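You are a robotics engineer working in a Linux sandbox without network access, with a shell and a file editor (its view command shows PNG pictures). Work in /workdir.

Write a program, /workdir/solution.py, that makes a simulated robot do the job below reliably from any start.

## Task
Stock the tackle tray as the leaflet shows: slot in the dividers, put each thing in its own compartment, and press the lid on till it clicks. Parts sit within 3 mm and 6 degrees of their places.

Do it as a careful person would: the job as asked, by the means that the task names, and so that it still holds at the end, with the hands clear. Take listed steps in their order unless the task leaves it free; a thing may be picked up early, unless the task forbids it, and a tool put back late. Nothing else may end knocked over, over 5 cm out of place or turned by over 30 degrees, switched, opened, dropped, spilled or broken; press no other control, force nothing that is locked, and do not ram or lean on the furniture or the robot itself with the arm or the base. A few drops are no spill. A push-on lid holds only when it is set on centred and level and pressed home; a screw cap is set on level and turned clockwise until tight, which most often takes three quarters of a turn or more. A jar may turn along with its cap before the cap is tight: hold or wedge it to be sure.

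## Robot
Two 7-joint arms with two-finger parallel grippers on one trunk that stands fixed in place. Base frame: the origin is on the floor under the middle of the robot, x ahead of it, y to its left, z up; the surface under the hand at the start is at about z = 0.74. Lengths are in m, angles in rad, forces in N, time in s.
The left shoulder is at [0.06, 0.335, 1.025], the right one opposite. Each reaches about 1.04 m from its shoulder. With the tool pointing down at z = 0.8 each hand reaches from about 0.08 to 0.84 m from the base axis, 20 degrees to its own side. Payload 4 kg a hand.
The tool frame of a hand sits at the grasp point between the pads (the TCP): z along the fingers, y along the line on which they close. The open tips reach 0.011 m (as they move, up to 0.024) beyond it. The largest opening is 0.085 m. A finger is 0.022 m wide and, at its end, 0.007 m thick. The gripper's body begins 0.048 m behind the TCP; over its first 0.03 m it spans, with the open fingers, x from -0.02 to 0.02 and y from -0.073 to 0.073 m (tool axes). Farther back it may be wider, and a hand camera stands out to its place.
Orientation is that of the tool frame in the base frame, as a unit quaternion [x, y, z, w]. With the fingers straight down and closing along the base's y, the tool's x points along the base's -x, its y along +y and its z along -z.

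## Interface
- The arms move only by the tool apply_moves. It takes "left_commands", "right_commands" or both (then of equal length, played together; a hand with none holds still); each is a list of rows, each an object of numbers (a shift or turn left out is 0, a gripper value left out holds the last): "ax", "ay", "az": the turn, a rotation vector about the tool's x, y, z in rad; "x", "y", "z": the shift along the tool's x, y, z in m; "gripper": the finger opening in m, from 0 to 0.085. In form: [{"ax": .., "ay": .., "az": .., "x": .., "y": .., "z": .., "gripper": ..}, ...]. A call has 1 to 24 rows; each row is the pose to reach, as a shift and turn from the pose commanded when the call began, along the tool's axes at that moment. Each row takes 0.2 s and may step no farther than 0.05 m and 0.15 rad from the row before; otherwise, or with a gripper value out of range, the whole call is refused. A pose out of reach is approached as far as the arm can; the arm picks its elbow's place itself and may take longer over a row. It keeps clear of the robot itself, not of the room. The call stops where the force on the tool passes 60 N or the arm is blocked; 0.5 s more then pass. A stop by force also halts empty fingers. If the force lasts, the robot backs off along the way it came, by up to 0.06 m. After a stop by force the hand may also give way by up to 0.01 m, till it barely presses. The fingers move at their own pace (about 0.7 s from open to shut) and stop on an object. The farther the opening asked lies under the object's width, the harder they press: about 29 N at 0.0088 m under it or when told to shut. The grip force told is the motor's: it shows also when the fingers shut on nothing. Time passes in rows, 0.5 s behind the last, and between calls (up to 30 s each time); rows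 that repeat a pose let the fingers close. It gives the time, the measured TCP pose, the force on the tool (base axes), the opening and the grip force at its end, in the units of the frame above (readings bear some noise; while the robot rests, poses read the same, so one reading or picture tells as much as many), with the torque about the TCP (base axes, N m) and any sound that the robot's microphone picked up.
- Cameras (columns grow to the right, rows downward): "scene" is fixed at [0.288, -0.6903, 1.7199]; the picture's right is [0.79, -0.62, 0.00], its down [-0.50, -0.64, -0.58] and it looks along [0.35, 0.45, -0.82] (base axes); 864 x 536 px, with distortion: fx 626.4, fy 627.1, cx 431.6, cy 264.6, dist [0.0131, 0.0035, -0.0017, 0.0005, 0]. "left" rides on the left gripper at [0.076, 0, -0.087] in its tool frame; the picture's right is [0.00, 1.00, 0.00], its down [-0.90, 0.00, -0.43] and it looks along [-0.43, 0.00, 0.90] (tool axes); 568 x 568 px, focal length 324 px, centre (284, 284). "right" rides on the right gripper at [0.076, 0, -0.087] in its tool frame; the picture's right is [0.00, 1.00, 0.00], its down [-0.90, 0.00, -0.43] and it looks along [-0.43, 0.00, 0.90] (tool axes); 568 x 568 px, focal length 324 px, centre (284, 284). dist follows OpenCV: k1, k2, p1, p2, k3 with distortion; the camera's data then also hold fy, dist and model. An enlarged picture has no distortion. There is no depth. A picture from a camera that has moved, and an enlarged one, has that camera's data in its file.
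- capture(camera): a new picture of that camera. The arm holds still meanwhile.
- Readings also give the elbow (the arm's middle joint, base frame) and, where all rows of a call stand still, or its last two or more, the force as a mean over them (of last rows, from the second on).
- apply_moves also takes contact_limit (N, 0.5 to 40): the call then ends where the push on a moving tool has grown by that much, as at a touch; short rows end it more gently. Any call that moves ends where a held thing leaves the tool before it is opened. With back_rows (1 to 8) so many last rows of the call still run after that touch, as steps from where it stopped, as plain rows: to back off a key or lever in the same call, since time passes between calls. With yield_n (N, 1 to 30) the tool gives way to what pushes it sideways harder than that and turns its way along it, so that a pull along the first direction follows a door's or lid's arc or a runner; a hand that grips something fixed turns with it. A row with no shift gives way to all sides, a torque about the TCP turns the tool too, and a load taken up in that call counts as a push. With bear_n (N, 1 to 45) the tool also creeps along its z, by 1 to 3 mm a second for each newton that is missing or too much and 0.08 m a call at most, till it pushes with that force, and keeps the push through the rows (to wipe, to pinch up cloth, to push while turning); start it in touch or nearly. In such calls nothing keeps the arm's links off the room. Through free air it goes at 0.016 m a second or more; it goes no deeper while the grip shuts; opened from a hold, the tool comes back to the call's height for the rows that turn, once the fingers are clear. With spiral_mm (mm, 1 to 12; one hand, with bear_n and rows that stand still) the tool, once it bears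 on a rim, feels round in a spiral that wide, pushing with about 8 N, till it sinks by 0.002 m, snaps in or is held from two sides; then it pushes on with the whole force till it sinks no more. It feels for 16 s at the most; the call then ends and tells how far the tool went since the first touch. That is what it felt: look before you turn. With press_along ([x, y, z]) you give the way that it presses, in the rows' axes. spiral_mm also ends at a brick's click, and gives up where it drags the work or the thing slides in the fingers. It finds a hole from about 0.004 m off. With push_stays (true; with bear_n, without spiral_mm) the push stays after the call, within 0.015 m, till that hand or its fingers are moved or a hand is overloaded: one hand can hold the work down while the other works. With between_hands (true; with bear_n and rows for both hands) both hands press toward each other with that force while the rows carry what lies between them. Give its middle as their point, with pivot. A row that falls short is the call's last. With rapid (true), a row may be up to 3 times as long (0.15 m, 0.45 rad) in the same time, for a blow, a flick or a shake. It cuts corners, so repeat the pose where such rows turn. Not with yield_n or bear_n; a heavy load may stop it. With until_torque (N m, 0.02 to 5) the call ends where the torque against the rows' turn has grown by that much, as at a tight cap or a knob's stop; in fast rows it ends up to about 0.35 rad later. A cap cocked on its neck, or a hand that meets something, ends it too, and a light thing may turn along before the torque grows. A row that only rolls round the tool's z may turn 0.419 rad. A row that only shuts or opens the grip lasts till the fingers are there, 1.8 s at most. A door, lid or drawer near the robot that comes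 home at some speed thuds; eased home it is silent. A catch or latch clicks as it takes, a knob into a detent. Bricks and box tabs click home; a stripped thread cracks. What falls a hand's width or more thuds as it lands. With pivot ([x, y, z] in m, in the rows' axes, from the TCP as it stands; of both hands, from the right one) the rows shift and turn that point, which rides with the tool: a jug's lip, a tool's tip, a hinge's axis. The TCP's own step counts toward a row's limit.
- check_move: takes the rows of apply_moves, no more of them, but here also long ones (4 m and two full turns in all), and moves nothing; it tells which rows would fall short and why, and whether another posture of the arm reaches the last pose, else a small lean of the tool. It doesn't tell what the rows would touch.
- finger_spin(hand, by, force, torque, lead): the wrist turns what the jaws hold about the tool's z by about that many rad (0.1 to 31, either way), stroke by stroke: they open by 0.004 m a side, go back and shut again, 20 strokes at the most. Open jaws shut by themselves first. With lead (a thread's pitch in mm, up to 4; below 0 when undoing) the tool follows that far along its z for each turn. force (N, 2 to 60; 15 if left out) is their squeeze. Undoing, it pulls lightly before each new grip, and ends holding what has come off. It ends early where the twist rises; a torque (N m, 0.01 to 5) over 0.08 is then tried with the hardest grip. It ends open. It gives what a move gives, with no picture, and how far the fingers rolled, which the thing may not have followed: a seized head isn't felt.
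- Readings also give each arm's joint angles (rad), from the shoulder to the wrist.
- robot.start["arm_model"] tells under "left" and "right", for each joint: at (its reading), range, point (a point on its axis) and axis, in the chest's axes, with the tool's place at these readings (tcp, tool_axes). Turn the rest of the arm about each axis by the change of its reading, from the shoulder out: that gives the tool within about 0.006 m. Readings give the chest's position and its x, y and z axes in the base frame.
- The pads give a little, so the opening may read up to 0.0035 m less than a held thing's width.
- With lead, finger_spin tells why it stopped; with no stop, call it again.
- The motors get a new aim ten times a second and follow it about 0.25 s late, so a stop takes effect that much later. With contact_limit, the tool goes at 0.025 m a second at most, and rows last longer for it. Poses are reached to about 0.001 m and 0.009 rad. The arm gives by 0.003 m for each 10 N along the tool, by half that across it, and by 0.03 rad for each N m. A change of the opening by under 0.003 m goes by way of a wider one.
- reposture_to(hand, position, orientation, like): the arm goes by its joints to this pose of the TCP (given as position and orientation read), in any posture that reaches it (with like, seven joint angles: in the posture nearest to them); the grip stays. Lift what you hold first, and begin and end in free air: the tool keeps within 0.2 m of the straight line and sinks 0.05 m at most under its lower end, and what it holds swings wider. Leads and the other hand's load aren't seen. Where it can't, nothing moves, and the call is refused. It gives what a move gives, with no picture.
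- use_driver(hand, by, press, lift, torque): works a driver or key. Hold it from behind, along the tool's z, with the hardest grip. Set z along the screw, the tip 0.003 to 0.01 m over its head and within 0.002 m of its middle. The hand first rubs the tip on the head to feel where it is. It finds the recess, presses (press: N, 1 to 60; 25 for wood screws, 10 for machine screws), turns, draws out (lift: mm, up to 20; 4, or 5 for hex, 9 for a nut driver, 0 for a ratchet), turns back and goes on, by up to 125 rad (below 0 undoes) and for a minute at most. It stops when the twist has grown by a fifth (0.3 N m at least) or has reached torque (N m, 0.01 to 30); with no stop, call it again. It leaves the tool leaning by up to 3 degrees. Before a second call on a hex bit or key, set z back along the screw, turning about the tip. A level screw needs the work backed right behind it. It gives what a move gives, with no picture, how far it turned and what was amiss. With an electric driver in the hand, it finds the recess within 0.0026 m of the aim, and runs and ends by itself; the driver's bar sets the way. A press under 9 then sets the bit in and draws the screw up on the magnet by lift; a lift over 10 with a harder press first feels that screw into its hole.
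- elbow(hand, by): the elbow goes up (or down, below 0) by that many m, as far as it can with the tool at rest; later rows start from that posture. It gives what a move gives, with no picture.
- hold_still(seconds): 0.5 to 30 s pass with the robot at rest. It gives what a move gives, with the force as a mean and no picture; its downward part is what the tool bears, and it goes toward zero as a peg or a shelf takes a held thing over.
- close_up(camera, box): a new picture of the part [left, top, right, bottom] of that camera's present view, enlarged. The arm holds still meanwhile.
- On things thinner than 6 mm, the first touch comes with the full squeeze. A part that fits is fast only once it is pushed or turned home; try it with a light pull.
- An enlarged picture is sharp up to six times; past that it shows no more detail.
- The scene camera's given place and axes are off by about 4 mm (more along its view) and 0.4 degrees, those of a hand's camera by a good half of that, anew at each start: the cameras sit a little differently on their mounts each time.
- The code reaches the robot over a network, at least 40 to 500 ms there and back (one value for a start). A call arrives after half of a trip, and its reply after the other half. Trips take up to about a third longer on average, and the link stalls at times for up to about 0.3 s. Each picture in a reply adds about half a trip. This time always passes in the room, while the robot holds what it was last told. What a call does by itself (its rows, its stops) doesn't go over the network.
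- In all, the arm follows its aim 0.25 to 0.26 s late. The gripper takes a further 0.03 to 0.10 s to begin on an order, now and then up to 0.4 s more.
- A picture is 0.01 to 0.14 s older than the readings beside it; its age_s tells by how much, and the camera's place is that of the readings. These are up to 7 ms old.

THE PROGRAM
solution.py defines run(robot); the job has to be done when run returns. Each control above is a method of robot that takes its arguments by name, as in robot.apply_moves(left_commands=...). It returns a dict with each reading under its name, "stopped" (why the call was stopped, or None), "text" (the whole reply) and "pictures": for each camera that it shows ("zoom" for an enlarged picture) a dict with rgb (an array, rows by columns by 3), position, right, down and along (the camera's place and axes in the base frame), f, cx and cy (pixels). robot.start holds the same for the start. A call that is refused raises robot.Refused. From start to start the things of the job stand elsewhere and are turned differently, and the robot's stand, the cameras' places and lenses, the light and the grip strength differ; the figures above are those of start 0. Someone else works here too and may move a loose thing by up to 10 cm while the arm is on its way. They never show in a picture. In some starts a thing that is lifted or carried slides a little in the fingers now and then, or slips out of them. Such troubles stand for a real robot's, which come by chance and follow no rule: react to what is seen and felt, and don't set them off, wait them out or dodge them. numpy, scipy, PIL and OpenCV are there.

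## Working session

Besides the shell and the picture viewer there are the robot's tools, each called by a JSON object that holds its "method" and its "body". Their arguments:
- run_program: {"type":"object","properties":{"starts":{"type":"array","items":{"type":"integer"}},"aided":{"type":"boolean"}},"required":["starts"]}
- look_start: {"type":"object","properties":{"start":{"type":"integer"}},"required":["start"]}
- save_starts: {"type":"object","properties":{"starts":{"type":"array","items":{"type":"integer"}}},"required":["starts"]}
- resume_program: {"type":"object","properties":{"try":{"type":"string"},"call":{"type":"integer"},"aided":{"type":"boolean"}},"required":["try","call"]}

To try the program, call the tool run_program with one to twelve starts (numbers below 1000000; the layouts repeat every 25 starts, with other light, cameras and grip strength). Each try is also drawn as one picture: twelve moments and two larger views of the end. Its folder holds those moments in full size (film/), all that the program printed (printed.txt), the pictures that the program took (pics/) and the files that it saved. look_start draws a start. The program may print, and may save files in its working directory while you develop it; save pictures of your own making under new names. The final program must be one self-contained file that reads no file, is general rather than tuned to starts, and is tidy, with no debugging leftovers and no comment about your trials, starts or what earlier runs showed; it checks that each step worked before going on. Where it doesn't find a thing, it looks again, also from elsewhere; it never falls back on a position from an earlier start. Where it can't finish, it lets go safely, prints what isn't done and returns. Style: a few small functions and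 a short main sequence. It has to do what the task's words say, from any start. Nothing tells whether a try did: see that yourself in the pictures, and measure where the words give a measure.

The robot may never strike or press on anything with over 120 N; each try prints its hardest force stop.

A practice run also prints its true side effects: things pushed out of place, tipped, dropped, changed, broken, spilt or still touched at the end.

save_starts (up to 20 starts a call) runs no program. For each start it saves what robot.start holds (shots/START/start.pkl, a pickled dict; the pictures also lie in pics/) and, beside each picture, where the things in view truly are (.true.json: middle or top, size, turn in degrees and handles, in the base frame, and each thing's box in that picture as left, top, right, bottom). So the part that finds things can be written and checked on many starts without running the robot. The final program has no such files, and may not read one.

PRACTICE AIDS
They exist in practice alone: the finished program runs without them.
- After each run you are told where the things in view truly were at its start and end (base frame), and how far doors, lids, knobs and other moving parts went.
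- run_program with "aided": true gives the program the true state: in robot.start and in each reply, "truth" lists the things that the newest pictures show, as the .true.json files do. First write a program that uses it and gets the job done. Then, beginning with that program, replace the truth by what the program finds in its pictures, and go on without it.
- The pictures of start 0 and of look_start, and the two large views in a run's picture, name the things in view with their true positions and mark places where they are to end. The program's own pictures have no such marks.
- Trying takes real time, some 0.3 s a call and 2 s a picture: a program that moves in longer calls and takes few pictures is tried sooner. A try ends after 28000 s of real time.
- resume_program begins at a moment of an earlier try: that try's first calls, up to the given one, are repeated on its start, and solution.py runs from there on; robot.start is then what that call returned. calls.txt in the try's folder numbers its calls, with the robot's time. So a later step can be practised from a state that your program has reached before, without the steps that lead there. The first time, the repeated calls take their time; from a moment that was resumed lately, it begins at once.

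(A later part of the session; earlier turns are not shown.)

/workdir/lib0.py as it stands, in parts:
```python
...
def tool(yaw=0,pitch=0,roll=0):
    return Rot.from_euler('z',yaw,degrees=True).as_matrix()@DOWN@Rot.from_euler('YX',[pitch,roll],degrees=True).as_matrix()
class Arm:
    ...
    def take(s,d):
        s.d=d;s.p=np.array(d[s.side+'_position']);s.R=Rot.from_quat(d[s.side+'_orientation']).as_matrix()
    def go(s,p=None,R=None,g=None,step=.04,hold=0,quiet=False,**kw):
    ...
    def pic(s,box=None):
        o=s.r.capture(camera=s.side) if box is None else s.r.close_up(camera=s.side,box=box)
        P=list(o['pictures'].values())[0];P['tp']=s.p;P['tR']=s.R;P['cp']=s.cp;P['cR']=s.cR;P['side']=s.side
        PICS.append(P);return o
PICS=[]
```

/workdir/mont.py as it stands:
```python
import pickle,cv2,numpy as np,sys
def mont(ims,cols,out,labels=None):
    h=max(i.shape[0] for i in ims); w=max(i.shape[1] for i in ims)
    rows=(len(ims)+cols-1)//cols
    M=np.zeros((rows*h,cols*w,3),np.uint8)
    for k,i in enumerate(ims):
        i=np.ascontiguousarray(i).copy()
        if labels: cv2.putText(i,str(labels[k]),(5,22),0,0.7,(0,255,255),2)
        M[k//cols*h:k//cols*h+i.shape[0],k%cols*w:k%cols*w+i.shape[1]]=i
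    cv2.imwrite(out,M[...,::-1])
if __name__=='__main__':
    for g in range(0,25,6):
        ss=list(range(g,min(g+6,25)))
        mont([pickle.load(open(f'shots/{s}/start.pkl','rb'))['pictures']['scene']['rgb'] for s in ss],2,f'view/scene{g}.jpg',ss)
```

View /workdir/view/a.jpg

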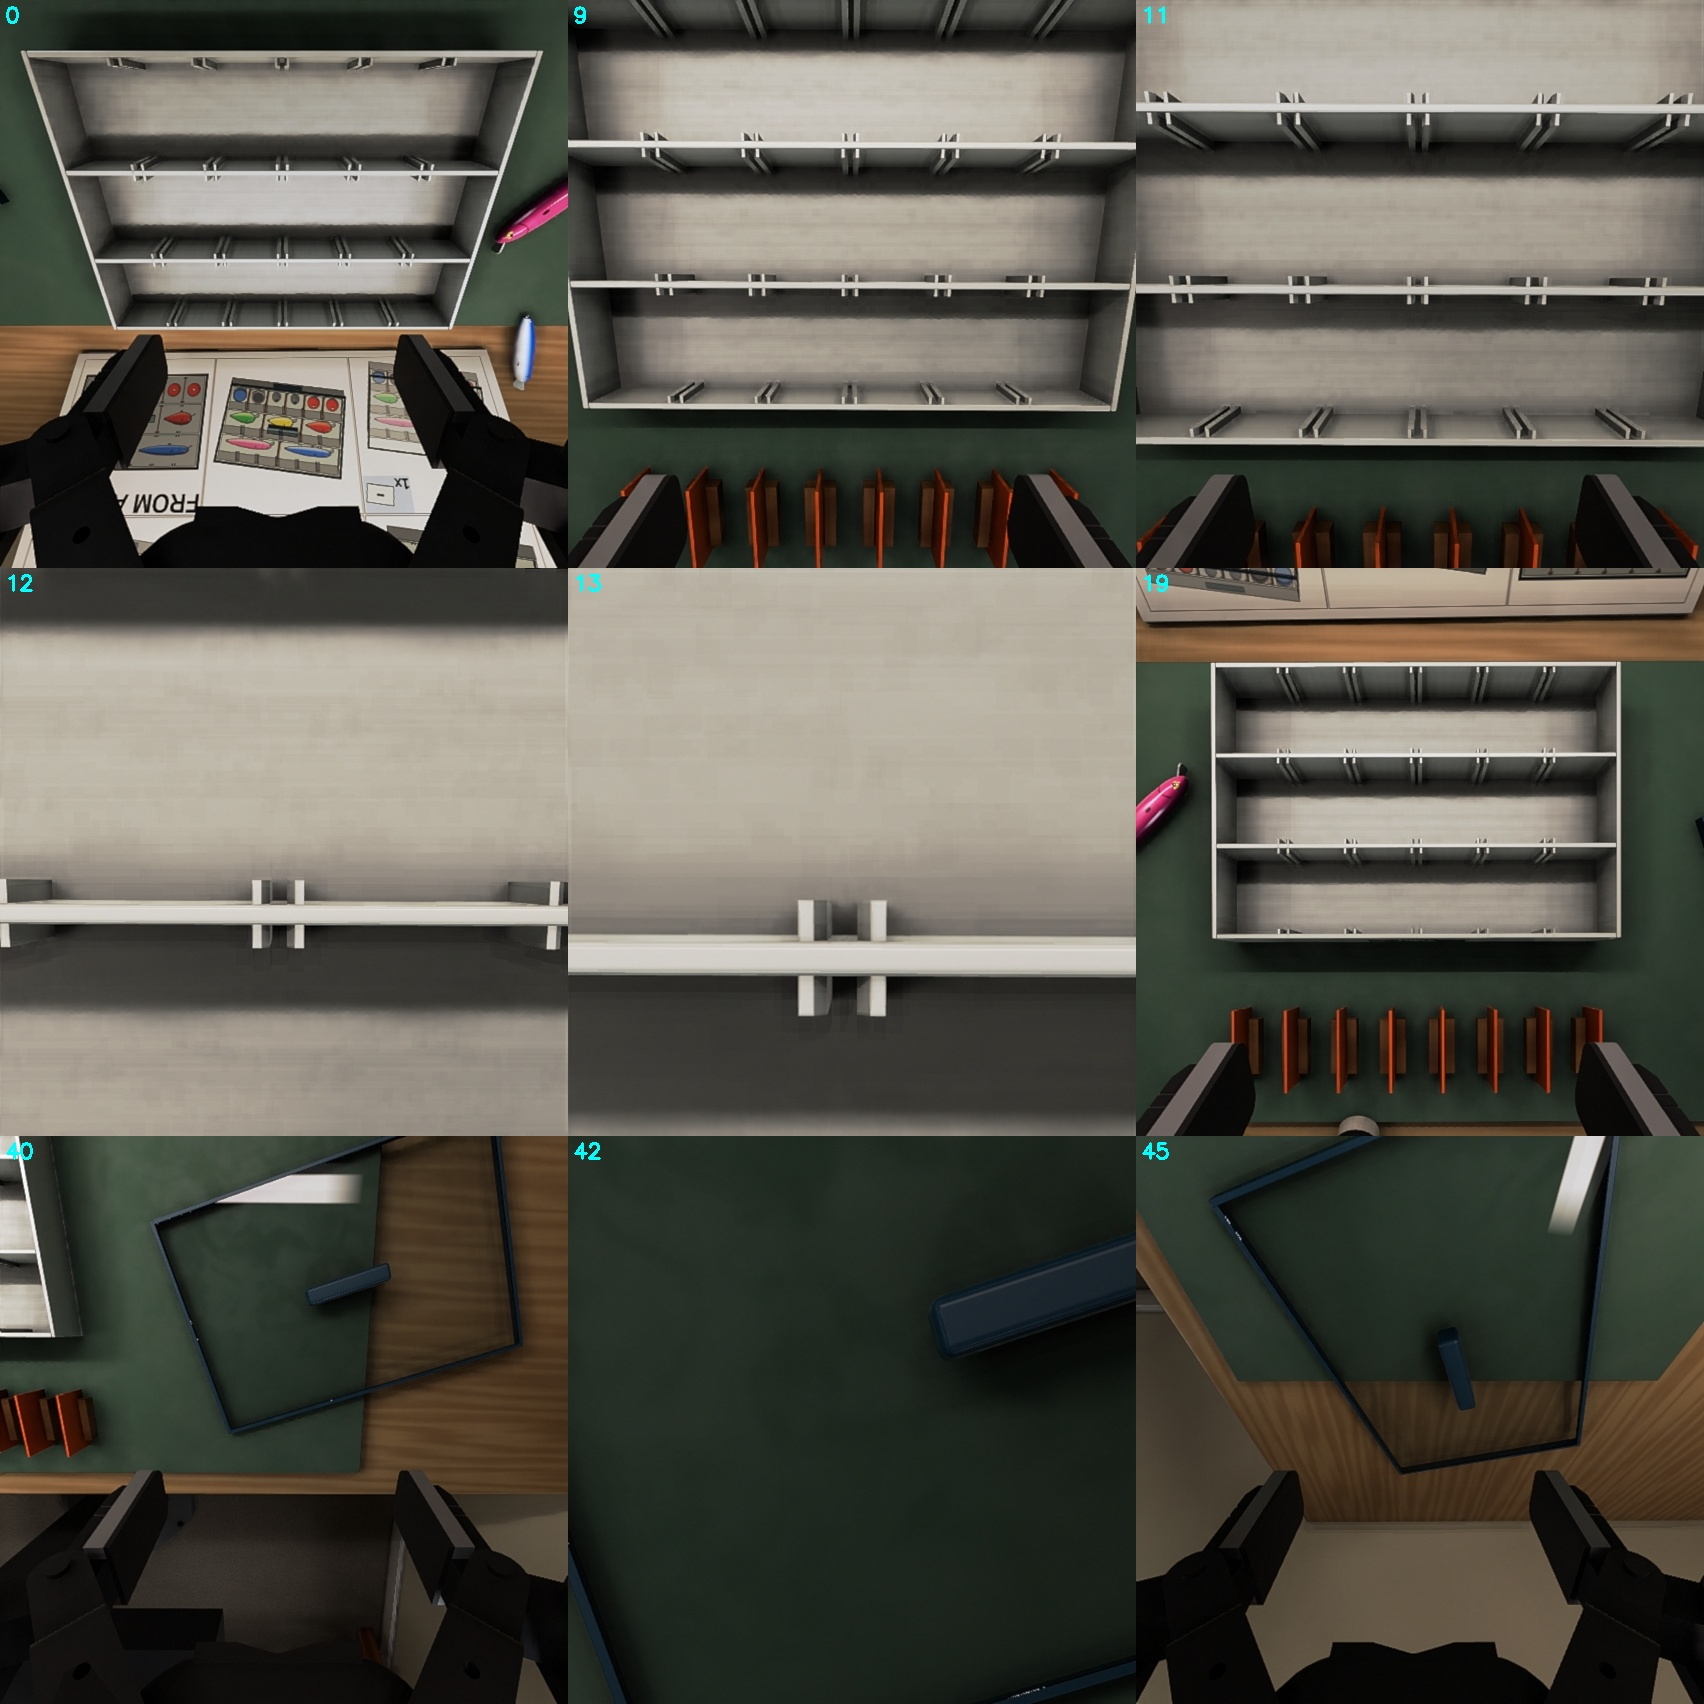

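```bash
cd /workdir; cat > geo0.py <<'E'
import numpy as np,pickle,cv2
from scipy.spatial.transform import Rotation as Rot
from scipy.optimize import least_squares
from scipy.ndimage import map_coordinates,gaussian_filter1d
def cam(P,c=np.zeros(6)):
    R=Rot.from_matrix(np.array([P['right'],P['down'],P['along']]).T).as_matrix()
    return P['position']+R@c[:3],R@Rot.from_rotvec(c[3:6]).as_matrix()
def proj(P,X,c=np.zeros(6),fs=1):
    o,R=cam(P,c);q=(X-o)@R
    return q[...,:2]/q[...,2:]*P['f']*fs+[P['cx']-.5,P['cy']-.5]
def back(P,uv,z,c=np.zeros(6)):
    o,R=cam(P,c);uv=np.asarray(uv,float)
    d=np.concatenate([(uv-[P['cx']-.5,P['cy']-.5])/P['f'],np.ones(uv.shape[:-1]+(1,))],-1)@R.T
    return o+d*((z-o[2])/d[...,2:])
def tri(obs,c=np.zeros(6)):
    A=0;b=0
    for P,uv in obs:
        o,_=cam(P,c);d=back(P,uv,0,c)-o;d/=np.linalg.norm(d);M=np.eye(3)-np.outer(d,d);A=A+M;b=b+M@o
    return np.linalg.solve(A,b)
def free(P,uv):
    q=(uv-[P['cx'],P['cy']])/P['f']*323.8+284
    return (uv>4).all(-1)&(uv<563).all(-1)&((q[...,1]<325)|((abs(q[...,0]-284)<100)&(q[...,1]<480)))
def edges(G,uv,n,r):
    s=np.arange(-r-1,r+1.01,.25);t=np.stack([-n[:,1],n[:,0]],1)
    pr=0
    for k in(-1.5,0,1.5):
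        q=uv[:,None]+n[:,None]*s[None,:,None]+k*t[:,None];pr=pr+map_coordinates(G,[q[...,1],q[...,0]],order=1)/3
    g=gaussian_filter1d(pr,2.5,axis=1,order=1)*4
    i=g[:,4:-4].argmax(1)+4;k=np.arange(len(g));a,b,c=g[k,i-1],g[k,i],g[k,i+1]
    ok=(b>=a)&(b>=c)
    return s[i]+.25*.5*(a-c)/np.minimum(a-2*b+c,-1e-6)*ok,b*ok
E
cat > fit0.py <<'E'
from geo0 import *
PP=pickle.load(open('runs/006_start22/pics.pkl','rb'))
for a,b in (((22,52),(485,370)),((541,52),(77,370)),((116,329),(485,94)),((452,329),(76,94))): print(tri([(PP[0],a),(PP[19],b)]))
P=PP[:40]
def model(g):
    a,b,t,w,tw,pitch,rg,rt,rz=g;X=[];N=[];K=[]
    for sg in(-1,1):
        for y in np.linspace(-.11,.11,45):
            if abs((y+.02)%.04-.02)<.007: continue
            for k,(x,n) in enumerate(((a,-1),(a-t,1),(w+tw/2,-1),(w-tw/2,1))): X.append([sg*x,y,0]);N.append([sg*n,0,0]);K.append(k)
        for x in np.linspace(-.08,.08,33):
            if abs(abs(x)-.03)<.006: continue
            for k,(y,n) in enumerate(((b,-1),(b-t,1))): X.append([x,sg*y,0]);N.append([0,sg*n,0]);K.append(4+k)
        for j in range(-2,3):
            for x in (a-t-.0017,w+tw/2+.0017,w-tw/2-.0017):
                for s2 in(-1,1):
                    for k,(y,n) in enumerate(((rg,1),(rg+rt,-1))): X.append([sg*x,j*pitch+s2*y,rz]);N.append([0,s2*n,0]);K.append(6+k)
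    return np.array(X),np.array(N),np.array(K)
def world(v):
    X,N,K=model(v[10:19]);R=Rot.from_euler('z',v[3]).as_matrix();return X@R.T+v[:3],N@R.T,K
v=np.r_[.62,-.23,.788,0,np.zeros(6),.092,.124,.0025,.0302,.0025,.04,.00225,.0012,-.001,1]
c=back(PP[19],[[77,370],[485,370],[485,94],[76,94]],.788);print(c);v[:2]=c.mean(0)[:2];v[10]=(c[2,0]-c[1,0])/2;v[11]=(c[0,1]-c[1,1])/2
for it,rr in enumerate((.005,.003,.002,.001,.001,.0007,.0007)):
    X,N,K=world(v);obs=[]
    for p in P:
        uv=proj(p,X,v[4:10],v[19]);t=proj(p,X+np.cross(N,[0,0,1e-3]),v[4:10],v[19])-uv;d=proj(p,X+N*1e-3,v[4:10],v[19])-uv
        n=np.stack([-t[:,1],t[:,0]],1);n/=np.linalg.norm(n,axis=1)[:,None];n*=np.sign((n*d).sum(1))[:,None]
        s,m=edges(p['rgb'].astype(float).mean(2),uv,n,round(max(1.5,rr*1e3*np.median(np.linalg.norm(d,axis=1)))))
        ok=free(p,uv)&(m>8)&((K<6)|(it>3));obs.append((ok,(uv+n*s[:,None])[ok],n[ok]))
    def res(v,parts=False):
        X,_,_=world(v);r=[((proj(p,X[ok],v[4:10],v[19])-u)*n).sum(1) for p,(ok,u,n) in zip(P,obs)]
        return r if parts else np.r_[np.concatenate(r),(v-v0)*100,(v[19]-1)*1e5]
    v0=v.copy();v=least_squares(res,v,loss='cauchy',f_scale=.5,x_scale=1e-3).x
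    print(np.round(v*1e3,2),np.median(abs(res(v))))
R=res(v,True)
for i,(p,(ok,u,n)) in enumerate(zip(P,obs)):
    X,_,K=world(v)
    f=lambda d:((proj(p,(X[ok]-v[:3])@Rot.from_euler('z',d[3]).as_matrix().T+v[:3]+d[:3],v[4:10])-u)*n).sum(1)
    d=least_squares(f,np.zeros(4),loss='cauchy',f_scale=.3,x_scale=1e-3).x
    print(i,ok.sum(),np.round(d*1e3,2),np.round(np.median(abs(f(d))),2),np.round((p['position']-p['tp'])@p['tR']*1e3,1))
np.save('cal22.npy',v)
E
python3 -c "import numpy as np;np.set_printoptions(suppress=True,linewidth=200);exec(open('fit0.py').read())"; python3 -c "
import json
for s in range(25):
    t=json.load(open(f'shots/{s}/pics/000_scene.true.json'))['things']
    print(s,[(x['name'][:8],x['tilt']) for x in t if x['tilt']],end='; ')
"
```

```text
[ 0.54781016 -0.36667684  0.79281085]
[ 0.54777559 -0.08738508  0.77978812]
[ 0.72997948 -0.36489239  0.79470884]
[ 0.73679276 -0.08953653  0.78526328]
[[ 0.54771188 -0.09063507  0.788     ]
 [ 0.54747099 -0.36824821  0.788     ]
 [ 0.73433568 -0.3678417   0.788     ]
 [ 0.73474126 -0.09067852  0.788     ]]
[ 640.44 -230.29  791.24   -1.44    1.49    1.53    0.38    4.14   -0.51    2.63   92.77  137.93    2.88   30.4     2.9    40.      2.25    1.2    -1.    997.28] 0.2813893094284549
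[ 640.43 -230.3   791.25   -1.67    1.49    1.54    0.41    4.18   -0.57    2.84   92.77  137.92    2.88   30.4     2.9    40.      2.25    1.2    -1.    997.19] 0.2724199388764592
[ 640.43 -230.3   791.25   -1.7     1.49    1.53    0.42    4.18   -0.57    2.87   92.77  137.92    2.88   30.4     2.9    40.      2.25    1.2    -1.    997.19] 0.27037140283013206
[ 640.43 -230.3   791.25   -1.69    1.49    1.54    0.42    4.18   -0.57    2.87   92.77  137.92    2.88   30.4     2.9    40.      2.25    1.2    -1.    997.18] 0.270551959859116
[ 640.45 -230.33  791.18   -3.07    1.39    1.46    0.43    3.86   -0.63    4.22   92.83  138.02    2.88   30.42    2.91   38.91    2.53    1.41   -2.02  996.57] 0.2812442691382293
[ 640.46 -230.32  791.09   -2.83    1.38    1.39    0.51    3.75   -0.53    4.     92.81  137.99    2.88   30.41    2.9    38.8     2.52    1.44   -1.84  996.74] 0.2833791952478021
[ 640.46 -230.32  791.09   -2.82    1.38    1.38    0.52    3.75   -0.53    3.99   92.8   137.99    2.88   30.41    2.9    38.8     2.52    1.44   -1.85  996.77] 0.2829593243263172
0 367 [ 0.43  0.09 -0.64 -0.54] 0.11 [ 75.3  -0.2 -87.4]
1 292 [ 0.49  0.1  -0.72 -0.64] 0.12 [ 75.4  -0.2 -87.5]
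2 359 [ 0.02 -0.23 -0.77 -0.02] 0.09 [ 75.3  -0.3 -87.4]
3 317 [ 0.04 -0.24 -0.73  0.01] 0.15 [ 75.3  -0.3 -87.5]
4 318 [-0.16 -0.25 -0.62 -0.12] 0.19 [ 75.4   0.1 -87.6]
5 317 [-0.14 -0.26 -0.72 -0.14] 0.17 [ 75.4   0.1 -87.4]
6 338 [ 0.08 -0.1  -0.66  0.42] 0.15 [ 75.8   0.4 -87.4]
7 299 [ 0.06 -0.12 -0.72  0.25] 0.16 [ 75.8   0.4 -87.3]
8 333 [ 0.04 -0.15 -0.37  0.33] 0.14 [ 76.5   0.3 -87.7]
9 256 [ 0.08 -0.08 -0.45  0.44] 0.16 [ 76.4   0.2 -87.6]
10 295 [-0.07  0.01 -0.48 -0.06] 0.2 [ 76.3   0.  -87.6]
11 203 [-0.08 -0.01 -0.32 -0.13] 0.24 [ 76.4   0.  -87.8]
12 34 [-0.23 -0.01 -0.39 -0.4 ] 0.27 [ 76.4   0.  -87.9]
13 22 [ 0.27 -0.02  0.12 -0.11] 0.19 [ 76.4   0.  -87.9]
14 340 [-0.3   0.21 -0.73 -0.16] 0.17 [ 76.   -0.  -87.4]
15 297 [-0.29  0.19 -0.77 -0.36] 0.2 [ 76.   -0.  -87.5]
16 319 [ 0.05  0.32 -0.51  0.44] 0.15 [ 76.4   0.2 -87.3]
17 317 [ 0.1   0.27 -0.65 -0.02] 0.21 [ 76.3   0.2 -87.3]
18 389 [-0.1   0.03 -0.98  0.84] 0.16 [ 76.    0.4 -87.3]
19 396 [-0.09 -0.03 -0.87  0.66] 0.15 [ 75.9   0.3 -87.3]
20 72 [-0.3   0.02 -0.5  -0.41] 0.15 [ 75.5   0.4 -87.2]
21 72 [-0.33  0.01 -0.61 -0.48] 0.19 [ 75.9   0.2 -87.3]
22 70 [-0.3   0.05 -0.76 -0.46] 0.17 [ 76.1  -0.1 -87.3]
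23 72 [-0.35  0.05 -0.74 -0.32] 0.15 [ 76.1   0.  -87.4]
24 64 [-0.3   0.04 -0.78 -0.65] 0.14 [ 76.2   0.  -87.4]
25 71 [-0.15 -0.08 -0.5  -0.05] 0.16 [ 76.2   0.2 -87.7]
26 71 [-0.19 -0.12 -0.43 -0.08] 0.19 [ 76.1   0.3 -87.7]
27 72 [-0.46 -0.03 -0.41 -0.53] 0.14 [ 76.    0.6 -87.8]
28 72 [-0.16 -0.09 -0.49 -0.2 ] 0.13 [ 76.    0.1 -87.4]
29 73 [-0.37  0.14 -0.53 -0.41] 0.14 [ 76.1   0.1 -87.5]
30 73 [-0.37  0.18 -0.49 -0.48] 0.15 [ 76.1   0.  -87.5]
31 74 [-0.19 -0.13 -0.76 -0.54] 0.2 [ 76.    0.  -87.2]
32 74 [-0.23 -0.18 -0.61 -0.06] 0.18 [ 76.    0.1 -87.4]
33 73 [-0.27 -0.15 -0.5  -0.04] 0.15 [ 76.1   0.4 -87.5]
34 73 [-0.15 -0.19 -0.38  0.03] 0.21 [ 76.1   0.4 -87.3]
35 72 [-0.23  0.1  -0.45 -0.18] 0.15 [ 76.3   0.3 -87.4]
36 68 [-0.35 -0.02 -0.6  -1.13] 0.19 [ 75.9   0.3 -87.6]
37 66 [-0.29 -0.1  -0.41 -0.9 ] 0.19 [ 76.1   0.2 -87.5]
38 61 [-0.24  0.1  -0.61 -0.62] 0.17 [ 76.    0.2 -87.3]
39 72 [-0.26  0.11 -0.71 -0.41] 0.14 [ 76.3   0.  -87.8]
0 []; 1 []; 2 [('blue min', 65)]; 3 [('red cran', 12), ('green cr', 178)]; 4 [('blue min', 165)]; 5 []; 6 []; 7 [('blue min', 120)]; 8 [('green cr', 24)]; 9 []; 10 [('pink min', 11), ('round bo', 112)]; 11 [('blue min', 54), ('red cran', 178), ('round bo', 112), ('round bo', 68)]; 12 [('pink min', 43)]; 13 []; 14 [('blue min', 10)]; 15 [('green cr', 22)]; 16 [('round bo', 68)]; 17 [('blue min', 12)]; 18 [('green cr', 21)]; 19 [('bell sin', 108)]; 20 [('blue min', 32), ('pink min', 34)]; 21 [('blue min', 13)]; 22 [('blue min', 143)]; 23 [('green cr', 20), ('bell sin', 108)]; 24 []; 
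```

```bash
cd /workdir; sed -i 's/abs((y+.02)%.04-.02)<.007/abs((y+.0225)%.045-.0225)<.008/; s/np.linspace(-.11,.11,45)/np.linspace(-.13,.13,53)/; s/.0025,.04,.00225/.0025,.045,.00225/; s/+d\[:3\],v\[4:10\])/+d[:3],v[4:10],v[19])/; s/(v\[19\]-1)\*1e5/(v[19]-1)*FW/; s/^    print(np.round(v/    if it==6: print(np.round(v/; s/^    print(i,ok.sum.*/    if i<20 and i%2==0 or i in (12,13,25,30): print(i,ok.sum(),np.round(d*1e3,2),np.round(np.median(abs(f(d))),2))/' fit0.py; for fw in 1e1 ; do python3 -c "import numpy as np;np.set_printoptions(suppress=True,linewidth=200);FW=$fw;exec(open('fit0.py').read())"; done;  python3 -c "import numpy as np;np.set_printoptions(suppress=True,linewidth=200);FW=1;exec(open('fit0.py').read().replace(',v[19])',')'))"
```

```text
[ 0.54781016 -0.36667684  0.79281085]
[ 0.54777559 -0.08738508  0.77978812]
[ 0.72997948 -0.36489239  0.79470884]
[ 0.73679276 -0.08953653  0.78526328]
[[ 0.54771188 -0.09063507  0.788     ]
 [ 0.54747099 -0.36824821  0.788     ]
 [ 0.73433568 -0.3678417   0.788     ]
 [ 0.73474126 -0.09067852  0.788     ]]
[ 640.47 -230.32  790.85   -3.22    1.34    1.21    0.73    3.62   -0.58    4.36   92.72  137.87    2.88   30.39    2.93   45.02    2.48    1.46   -0.93  997.65] 0.26777714563460797
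0 478 [ 0.11  0.08 -0.05 -0.56] 0.12
2 461 [-0.2  -0.07 -0.16 -0.23] 0.11
4 401 [-0.2  -0.08  0.07 -0.15] 0.17
6 433 [ 0.19  0.01 -0.    0.48] 0.16
8 422 [ 0.22 -0.15  0.31  0.3 ] 0.13
10 388 [ 0.09  0.01  0.07 -0.01] 0.16
12 38 [-0.04  0.04  0.16  1.2 ] 0.42
13 22 [-0.13 -0.03  0.46 -0.21] 0.26
14 433 [-0.18  0.09 -0.07 -0.26] 0.17
16 401 [0.03 0.11 0.17 0.22] 0.14
18 499 [-0.07  0.01  0.04  0.77] 0.17
25 82 [ 0.12 -0.08  0.11  0.1 ] 0.22
30 87 [-0.11  0.18  0.08 -0.45] 0.22
[ 0.54781016 -0.36667684  0.79281085]
[ 0.54777559 -0.08738508  0.77978812]
[ 0.72997948 -0.36489239  0.79470884]
[ 0.73679276 -0.08953653  0.78526328]
[[ 0.54771188 -0.09063507  0.788     ]
 [ 0.54747099 -0.36824821  0.788     ]
 [ 0.73433568 -0.3678417   0.788     ]
 [ 0.73474126 -0.09067852  0.788     ]]
[ 640.46 -230.32  790.6    -3.34    1.34    1.04    0.83    3.65   -0.61    4.48   92.56  137.63    2.87   30.35    2.92   44.92    2.48    1.46   -0.82 1000.  ] 0.266281715292759
0 477 [ 0.12  0.08 -0.03 -0.58] 0.12
2 462 [-0.2  -0.06 -0.15 -0.2 ] 0.12
4 400 [-0.22 -0.07  0.07 -0.18] 0.18
6 433 [0.18 0.02 0.02 0.36] 0.16
8 422 [ 0.21 -0.15  0.33  0.29] 0.14
10 388 [ 0.11  0.01  0.09 -0.02] 0.17
12 38 [-0.03  0.02  0.15  0.64] 0.43
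13 22 [-0.12 -0.03  0.43 -0.19] 0.26
14 433 [-0.19  0.08 -0.05 -0.15] 0.18
16 401 [0.02 0.1  0.16 0.24] 0.15
18 500 [-0.07  0.01 -0.    0.77] 0.17
25 82 [ 0.12 -0.08  0.1   0.09] 0.21
30 87 [-0.11  0.19  0.07 -0.44] 0.2
```

```bash
cd /workdir; python3 -c "
from geo0 import *
P=pickle.load(open('shots/1/start.pkl','rb'))['pictures']['scene']
print(back(P,[[356,378],[459,384]],.765),back(P,[[492,386],[474,420]],.752),back(P,[[290,356],[482,458],[502,121]],.75),back(P,[[338,265],[450,155]],.74))
"; cat lib0.py > solution.py; cat >> solution.py <<'E'
def aim(c,yaw,d,pitch):
    T=tool(yaw,pitch)
    return np.array(c)-d*(T@[-.431,0,.9025])-T@[.076,0,-.087],T
def zoom(A,size,d):
    h=max(47,int(size/2/d*324));A.pic([284-h,284-h,284+h,284+h])
def run(robot):
    R=Arm(robot,'right');L=Arm(robot,'left')
    R.go([.5,-.3,1.0],tool(-90),quiet=True);R.go([.5,-.3,1.0],tool(-180),quiet=True)
    R.go(*aim([.92,-.29,.80],-180,.22,80),quiet=True);R.pic();zoom(R,.16,.22)
    R.go([.5,-.55,1.0],tool(-180),quiet=True)
    L.go([.5,.2,1.0],tool(90),quiet=True)
    for yaw,c in ((90,[.7,-.12,.79]),(135,[.66,-.1,.79]),(200,[.66,-.1,.79]),(200,[.66,.0,.79])):
        L.go(*aim(c,yaw,.28,40),quiet=True);L.pic()
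    for c,yaw,s in (([.852,.137,.758],184,.13),([.812,.041,.758],157,.13),([.671,.149,.759],155,.08),([.685,.035,.759],90,.08),([.564,.199,.766],180,.06),([.535,.004,.762],150,.06),([.727,.203,.76],180,.06),([.604,.134,.76],180,.06)):
        for pitch in (25,80):
            L.go(*aim(c,yaw,.26,pitch) if pitch<50 else aim(c,yaw,.30,pitch),quiet=True);zoom(L,s,.26)
    pickle.dump(PICS,open('pics.pkl','wb'))
E
```

```text
[[0.73707501 0.20662662 0.765     ]
 [0.5964621  0.13691503 0.765     ]] [[0.55439927 0.10737853 0.752     ]
 [0.55224471 0.17183523 0.752     ]] [[ 0.85891919  0.21965684  0.75      ]
 [ 0.51646312  0.21675701  0.75      ]
 [ 0.856076   -0.56773577  0.75      ]] [[ 0.91916496  0.01246582  0.74      ]
 [ 0.90479786 -0.39522494  0.74      ]]
```

{"method": "run_program", "body": {"starts": [1]}}

```text
start 1: the program crashed; ended at 42 s after 26 calls; force stops 0; side effects: none; picture: runs/007_start1/film.png
truly, at the start (base frame, m): divider middle [0.57, -0.054, 0.767], turned 0.0 degrees; divider middle [0.57, -0.09, 0.767], turned 0.0 degrees; divider middle [0.57, -0.126, 0.767], turned 0.0 degrees; divider middle [0.57, -0.162, 0.767], turned 0.0 degrees; divider middle [0.57, -0.198, 0.767], turned 0.0 degrees; divider middle [0.57, -0.234, 0.767], turned 0.0 degrees; divider middle [0.57, -0.27, 0.767], turned 0.0 degrees; divider middle [0.57, -0.306, 0.767], turned 0.0 degrees; blue minnow lure middle [0.852, 0.137, 0.758], turned 94.0 degrees; pink minnow lure middle [0.812, 0.041, 0.758], turned 157.0 degrees; red crankbait middle [0.671, 0.149, 0.759], turned 65.0 degrees; yellow crankbait middle [0.685, 0.035, 0.759], turned 0.0 degrees; green crankbait middle [0.919, 0.092, 0.749], turned 84.0 degrees; round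 bobber middle [0.564, 0.199, 0.766], turned -153.0 degrees; round bobber middle [0.551, 0.249, 0.756], turned 178.0 degrees; bell sinker middle [0.535, 0.004, 0.762], turned 165.0 degrees
truly, at the end (base frame, m): divider middle [0.57, -0.054, 0.767], turned 0.0 degrees; divider middle [0.57, -0.09, 0.767], turned 0.0 degrees; divider middle [0.57, -0.126, 0.767], turned 0.0 degrees; divider middle [0.57, -0.162, 0.767], turned 0.0 degrees; divider middle [0.57, -0.198, 0.767], turned 0.0 degrees; divider middle [0.57, -0.234, 0.767], turned 0.0 degrees; divider middle [0.57, -0.27, 0.767], turned 0.0 degrees; divider middle [0.57, -0.306, 0.767], turned 0.0 degrees; blue minnow lure middle [0.852, 0.137, 0.758], turned 94.0 degrees; pink minnow lure middle [0.812, 0.041, 0.758], turned 157.0 degrees; red crankbait middle [0.671, 0.149, 0.759], turned 65.0 degrees; yellow crankbait middle [0.685, 0.035, 0.759], turned 0.0 degrees; green crankbait middle [0.919, 0.092, 0.749], turned 84.0 degrees; round bobber middle [0.564, 0.199, 0.766], turned -153.0 degrees; round bobber middle [0.551, 0.249, 0.756], turned 178.0 degrees; bell sinker middle [0.535, 0.004, 0.762], turned 165.0 degrees
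short t: 41.8
left_position: [0.5512, 0.2039, 0.8629]
left_orientation: [0.825, -0.181, 0.523, 0.114]
left_contact_force: [0.1, 0.4, 1.2]
left_torque: [0.01, -0.01, 0.02]
left_finger_gap: 0.0852
left_gripper_force: 0.0
left_joint angles: [-0.365, 0.972, -0.545, 2.531, 0.197, -1.257, 0.546]
left_elbow: [0.3831, 0.4585, 1.2643]
left hand out of reach, approached as far as the arm can: row 6 (row 6: joint 4 at its end (1 is at the shoulder); short by 0.021 m and 0.122 rad)
right_position: [0.4992, -0.5493, 0.9997]
right_orientation: [1.0, 0.001, 0.0, 0.0]
right_contact_force: [0.2, -0.5, -0.6]
right_torque: [0.0, -0.01, -0.01]
right_finger_gap: 0.085
right_gripper_force: 0.0
right_joint angles: [-0.81, 0.536, -0.574, 1.381, 0.291, 1.311, 0.227]
right_elbow: [0.1986, -0.4866, 1.3902]
left joints allow a turn about the tool's z of: [2.618, -5.411]
chest position: [-0.0002, 0.0001, 1.0248]
chest axes: [[1.0, 0.0, 0.0], [0.0, 1.0, 0.0], [0.0, 0.0, 1.0]]
```

```bash
cd /workdir; python3 -c "
from mont import *
P=pickle.load(open('runs/007_start1/pics.pkl','rb'));print(len(P))
ids=[1,6,7,8,10,11,12,13,14]
mont([P[i]['rgb'] for i in ids],3,'view/a.jpg',ids)
ids=list(range(15,len(P)))
mont([cv2.resize(P[i]['rgb'],(400,400),interpolation=cv2.INTER_AREA) for i in ids+[0]],4,'view/b.jpg',ids+[0])"
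```

```text
11Traceback (most recent call last):
  File "<string>", line 5, in <module>
    mont([P[i]['rgb'] for i in ids],3,'view/a.jpg',ids)
          ~^^^
IndexError: list index out of range
```

```bash
cd /workdir; cat lib0.py > solution.py; cat >> solution.py <<'E'
def aim(c,yaw,d,pitch):
    T=tool(yaw,pitch)
    return np.array(c)-d*(T@[-.431,0,.9025])-T@[.076,0,-.087],T
def zoom(A,size,d):
    h=max(47,int(size/2/d*324));A.pic([284-h,284-h,284+h,284+h])
def run(robot):
    R=Arm(robot,'right');L=Arm(robot,'left')
    R.go([.5,-.5,1.0],tool(-90),quiet=True)
    L.go([.5,.2,1.0],tool(90),quiet=True)
    for c,yaw,s in (([.685,.035,.759],90,.08),([.564,.199,.766],90,.06),([.535,.004,.762],90,.06),([.737,.206,.76],110,.06),([.596,.137,.76],90,.06)):
        for pitch in (25,85):
            L.go(*aim(c,yaw,.2,pitch) if pitch<50 else aim(c,yaw,.23,pitch),quiet=True);zoom(L,s,.2)
    L.go([.6,.2,1.0],tool(90,64.5),quiet=True)
    R.go([.6,-.1,1.0],tool(-90),g=.03,hold=4,quiet=True);zoom(L,.3,.4)
    R.go([.6,-.1,1.0],tool(-90),g=.0,hold=4,quiet=True);zoom(L,.12,.4)
    R.go([.6,-.1,1.0],tool(-180),quiet=True);zoom(L,.12,.4);zoom(L,.45,.4)
    for p in PICS[-4:]: p['other']=(R.p,R.R)
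    pickle.dump(PICS,open('pics.pkl','wb'))
E
```

```text
(no output)
```

{"method": "run_program", "body": {"starts": [1]}}

```text
start 1: the program crashed; ended at 21 s after 13 calls; force stops 0; side effects: bobber is still touched; picture: runs/008_start1/film.png
truly, at the start (base frame, m): divider middle [0.57, -0.054, 0.767], turned 0.0 degrees; divider middle [0.57, -0.09, 0.767], turned 0.0 degrees; divider middle [0.57, -0.126, 0.767], turned 0.0 degrees; divider middle [0.57, -0.162, 0.767], turned 0.0 degrees; divider middle [0.57, -0.198, 0.767], turned 0.0 degrees; divider middle [0.57, -0.234, 0.767], turned 0.0 degrees; divider middle [0.57, -0.27, 0.767], turned 0.0 degrees; divider middle [0.57, -0.306, 0.767], turned 0.0 degrees; blue minnow lure middle [0.852, 0.137, 0.758], turned 94.0 degrees; pink minnow lure middle [0.812, 0.041, 0.758], turned 157.0 degrees; red crankbait middle [0.671, 0.149, 0.759], turned 65.0 degrees; yellow crankbait middle [0.685, 0.035, 0.759], turned 0.0 degrees; green crankbait middle [0.919, 0.092, 0.749], turned 84.0 degrees; round bobber middle [0.564, 0.199, 0.766], turned -153.0 degrees; round bobber middle [0.551, 0.249, 0.756], turned 178.0 degrees; bell sinker middle [0.535, 0.004, 0.762], turned 165.0 degrees
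truly, at the end (base frame, m): divider middle [0.57, -0.054, 0.767], turned 0.0 degrees; divider middle [0.57, -0.09, 0.767], turned 0.0 degrees; divider middle [0.57, -0.126, 0.767], turned 0.0 degrees; divider middle [0.57, -0.162, 0.767], turned 0.0 degrees; divider middle [0.57, -0.198, 0.767], turned 0.0 degrees; divider middle [0.57, -0.234, 0.767], turned 0.0 degrees; divider middle [0.57, -0.27, 0.767], turned 0.0 degrees; divider middle [0.57, -0.306, 0.767], turned 0.0 degrees; blue minnow lure middle [0.852, 0.137, 0.758], turned 94.0 degrees; pink minnow lure middle [0.812, 0.041, 0.758], turned 157.0 degrees; red crankbait middle [0.671, 0.149, 0.759], turned 65.0 degrees; yellow crankbait middle [0.685, 0.035, 0.759], turned 0.0 degrees; green crankbait middle [0.919, 0.092, 0.749], turned 84.0 degrees; round bobber middle [0.564, 0.199, 0.766], turned -153.0 degrees; round bobber middle [0.551, 0.25, 0.756], turned 178.0 degrees; bell sinker middle [0.535, 0.004, 0.762], turned 165.0 degrees
short t: 20.6
left_position: [0.5345, 0.1199, 0.8034]
left_orientation: [-0.527, 0.534, -0.472, -0.464]
left_contact_force: [0.0, -5.4, 18.0]
left_torque: [2.06, -0.24, -0.02]
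left_finger_gap: 0.0852
left_gripper_force: 0.1
left_joint angles: [-0.759, 1.613, -0.976, 1.578, -0.393, 0.813, 2.304]
left_elbow: [0.3618, 0.6226, 1.0096]
right_position: [0.5004, -0.4997, 1.0001]
right_orientation: [0.706, 0.708, 0.0, -0.001]
right_contact_force: [0.2, -1.1, 0.1]
right_torque: [0.01, 0.01, 0.0]
right_finger_gap: 0.085
right_gripper_force: 0.1
right_joint angles: [-0.777, 0.51, -0.654, 1.443, 0.314, 1.297, 1.67]
right_elbow: [0.1982, -0.4774, 1.3915]
left joints allow a turn about the tool's z of: [1.571, -5.934]
chest position: [-0.0005, -0.0002, 1.0248]
chest axes: [[1.0, 0.0001, 0.0003], [-0.0001, 1.0, 0.0003], [-0.0003, -0.0003, 1.0]]
```

```bash
cd /workdir; python3 -c "
from mont import *
A=pickle.load(open('runs/007_start1/pics.pkl','rb'))
P=pickle.load(open('runs/008_start1/pics.pkl','rb'));print(len(P))
mont([p['rgb'] for p in (A[1],A[6],A[7],A[8],P[0],P[1])],3,'view/a.jpg')
mont([p['rgb'][84:484,84:484] for p in P[2:10]],4,'view/b.jpg')"
```

```text
5
```

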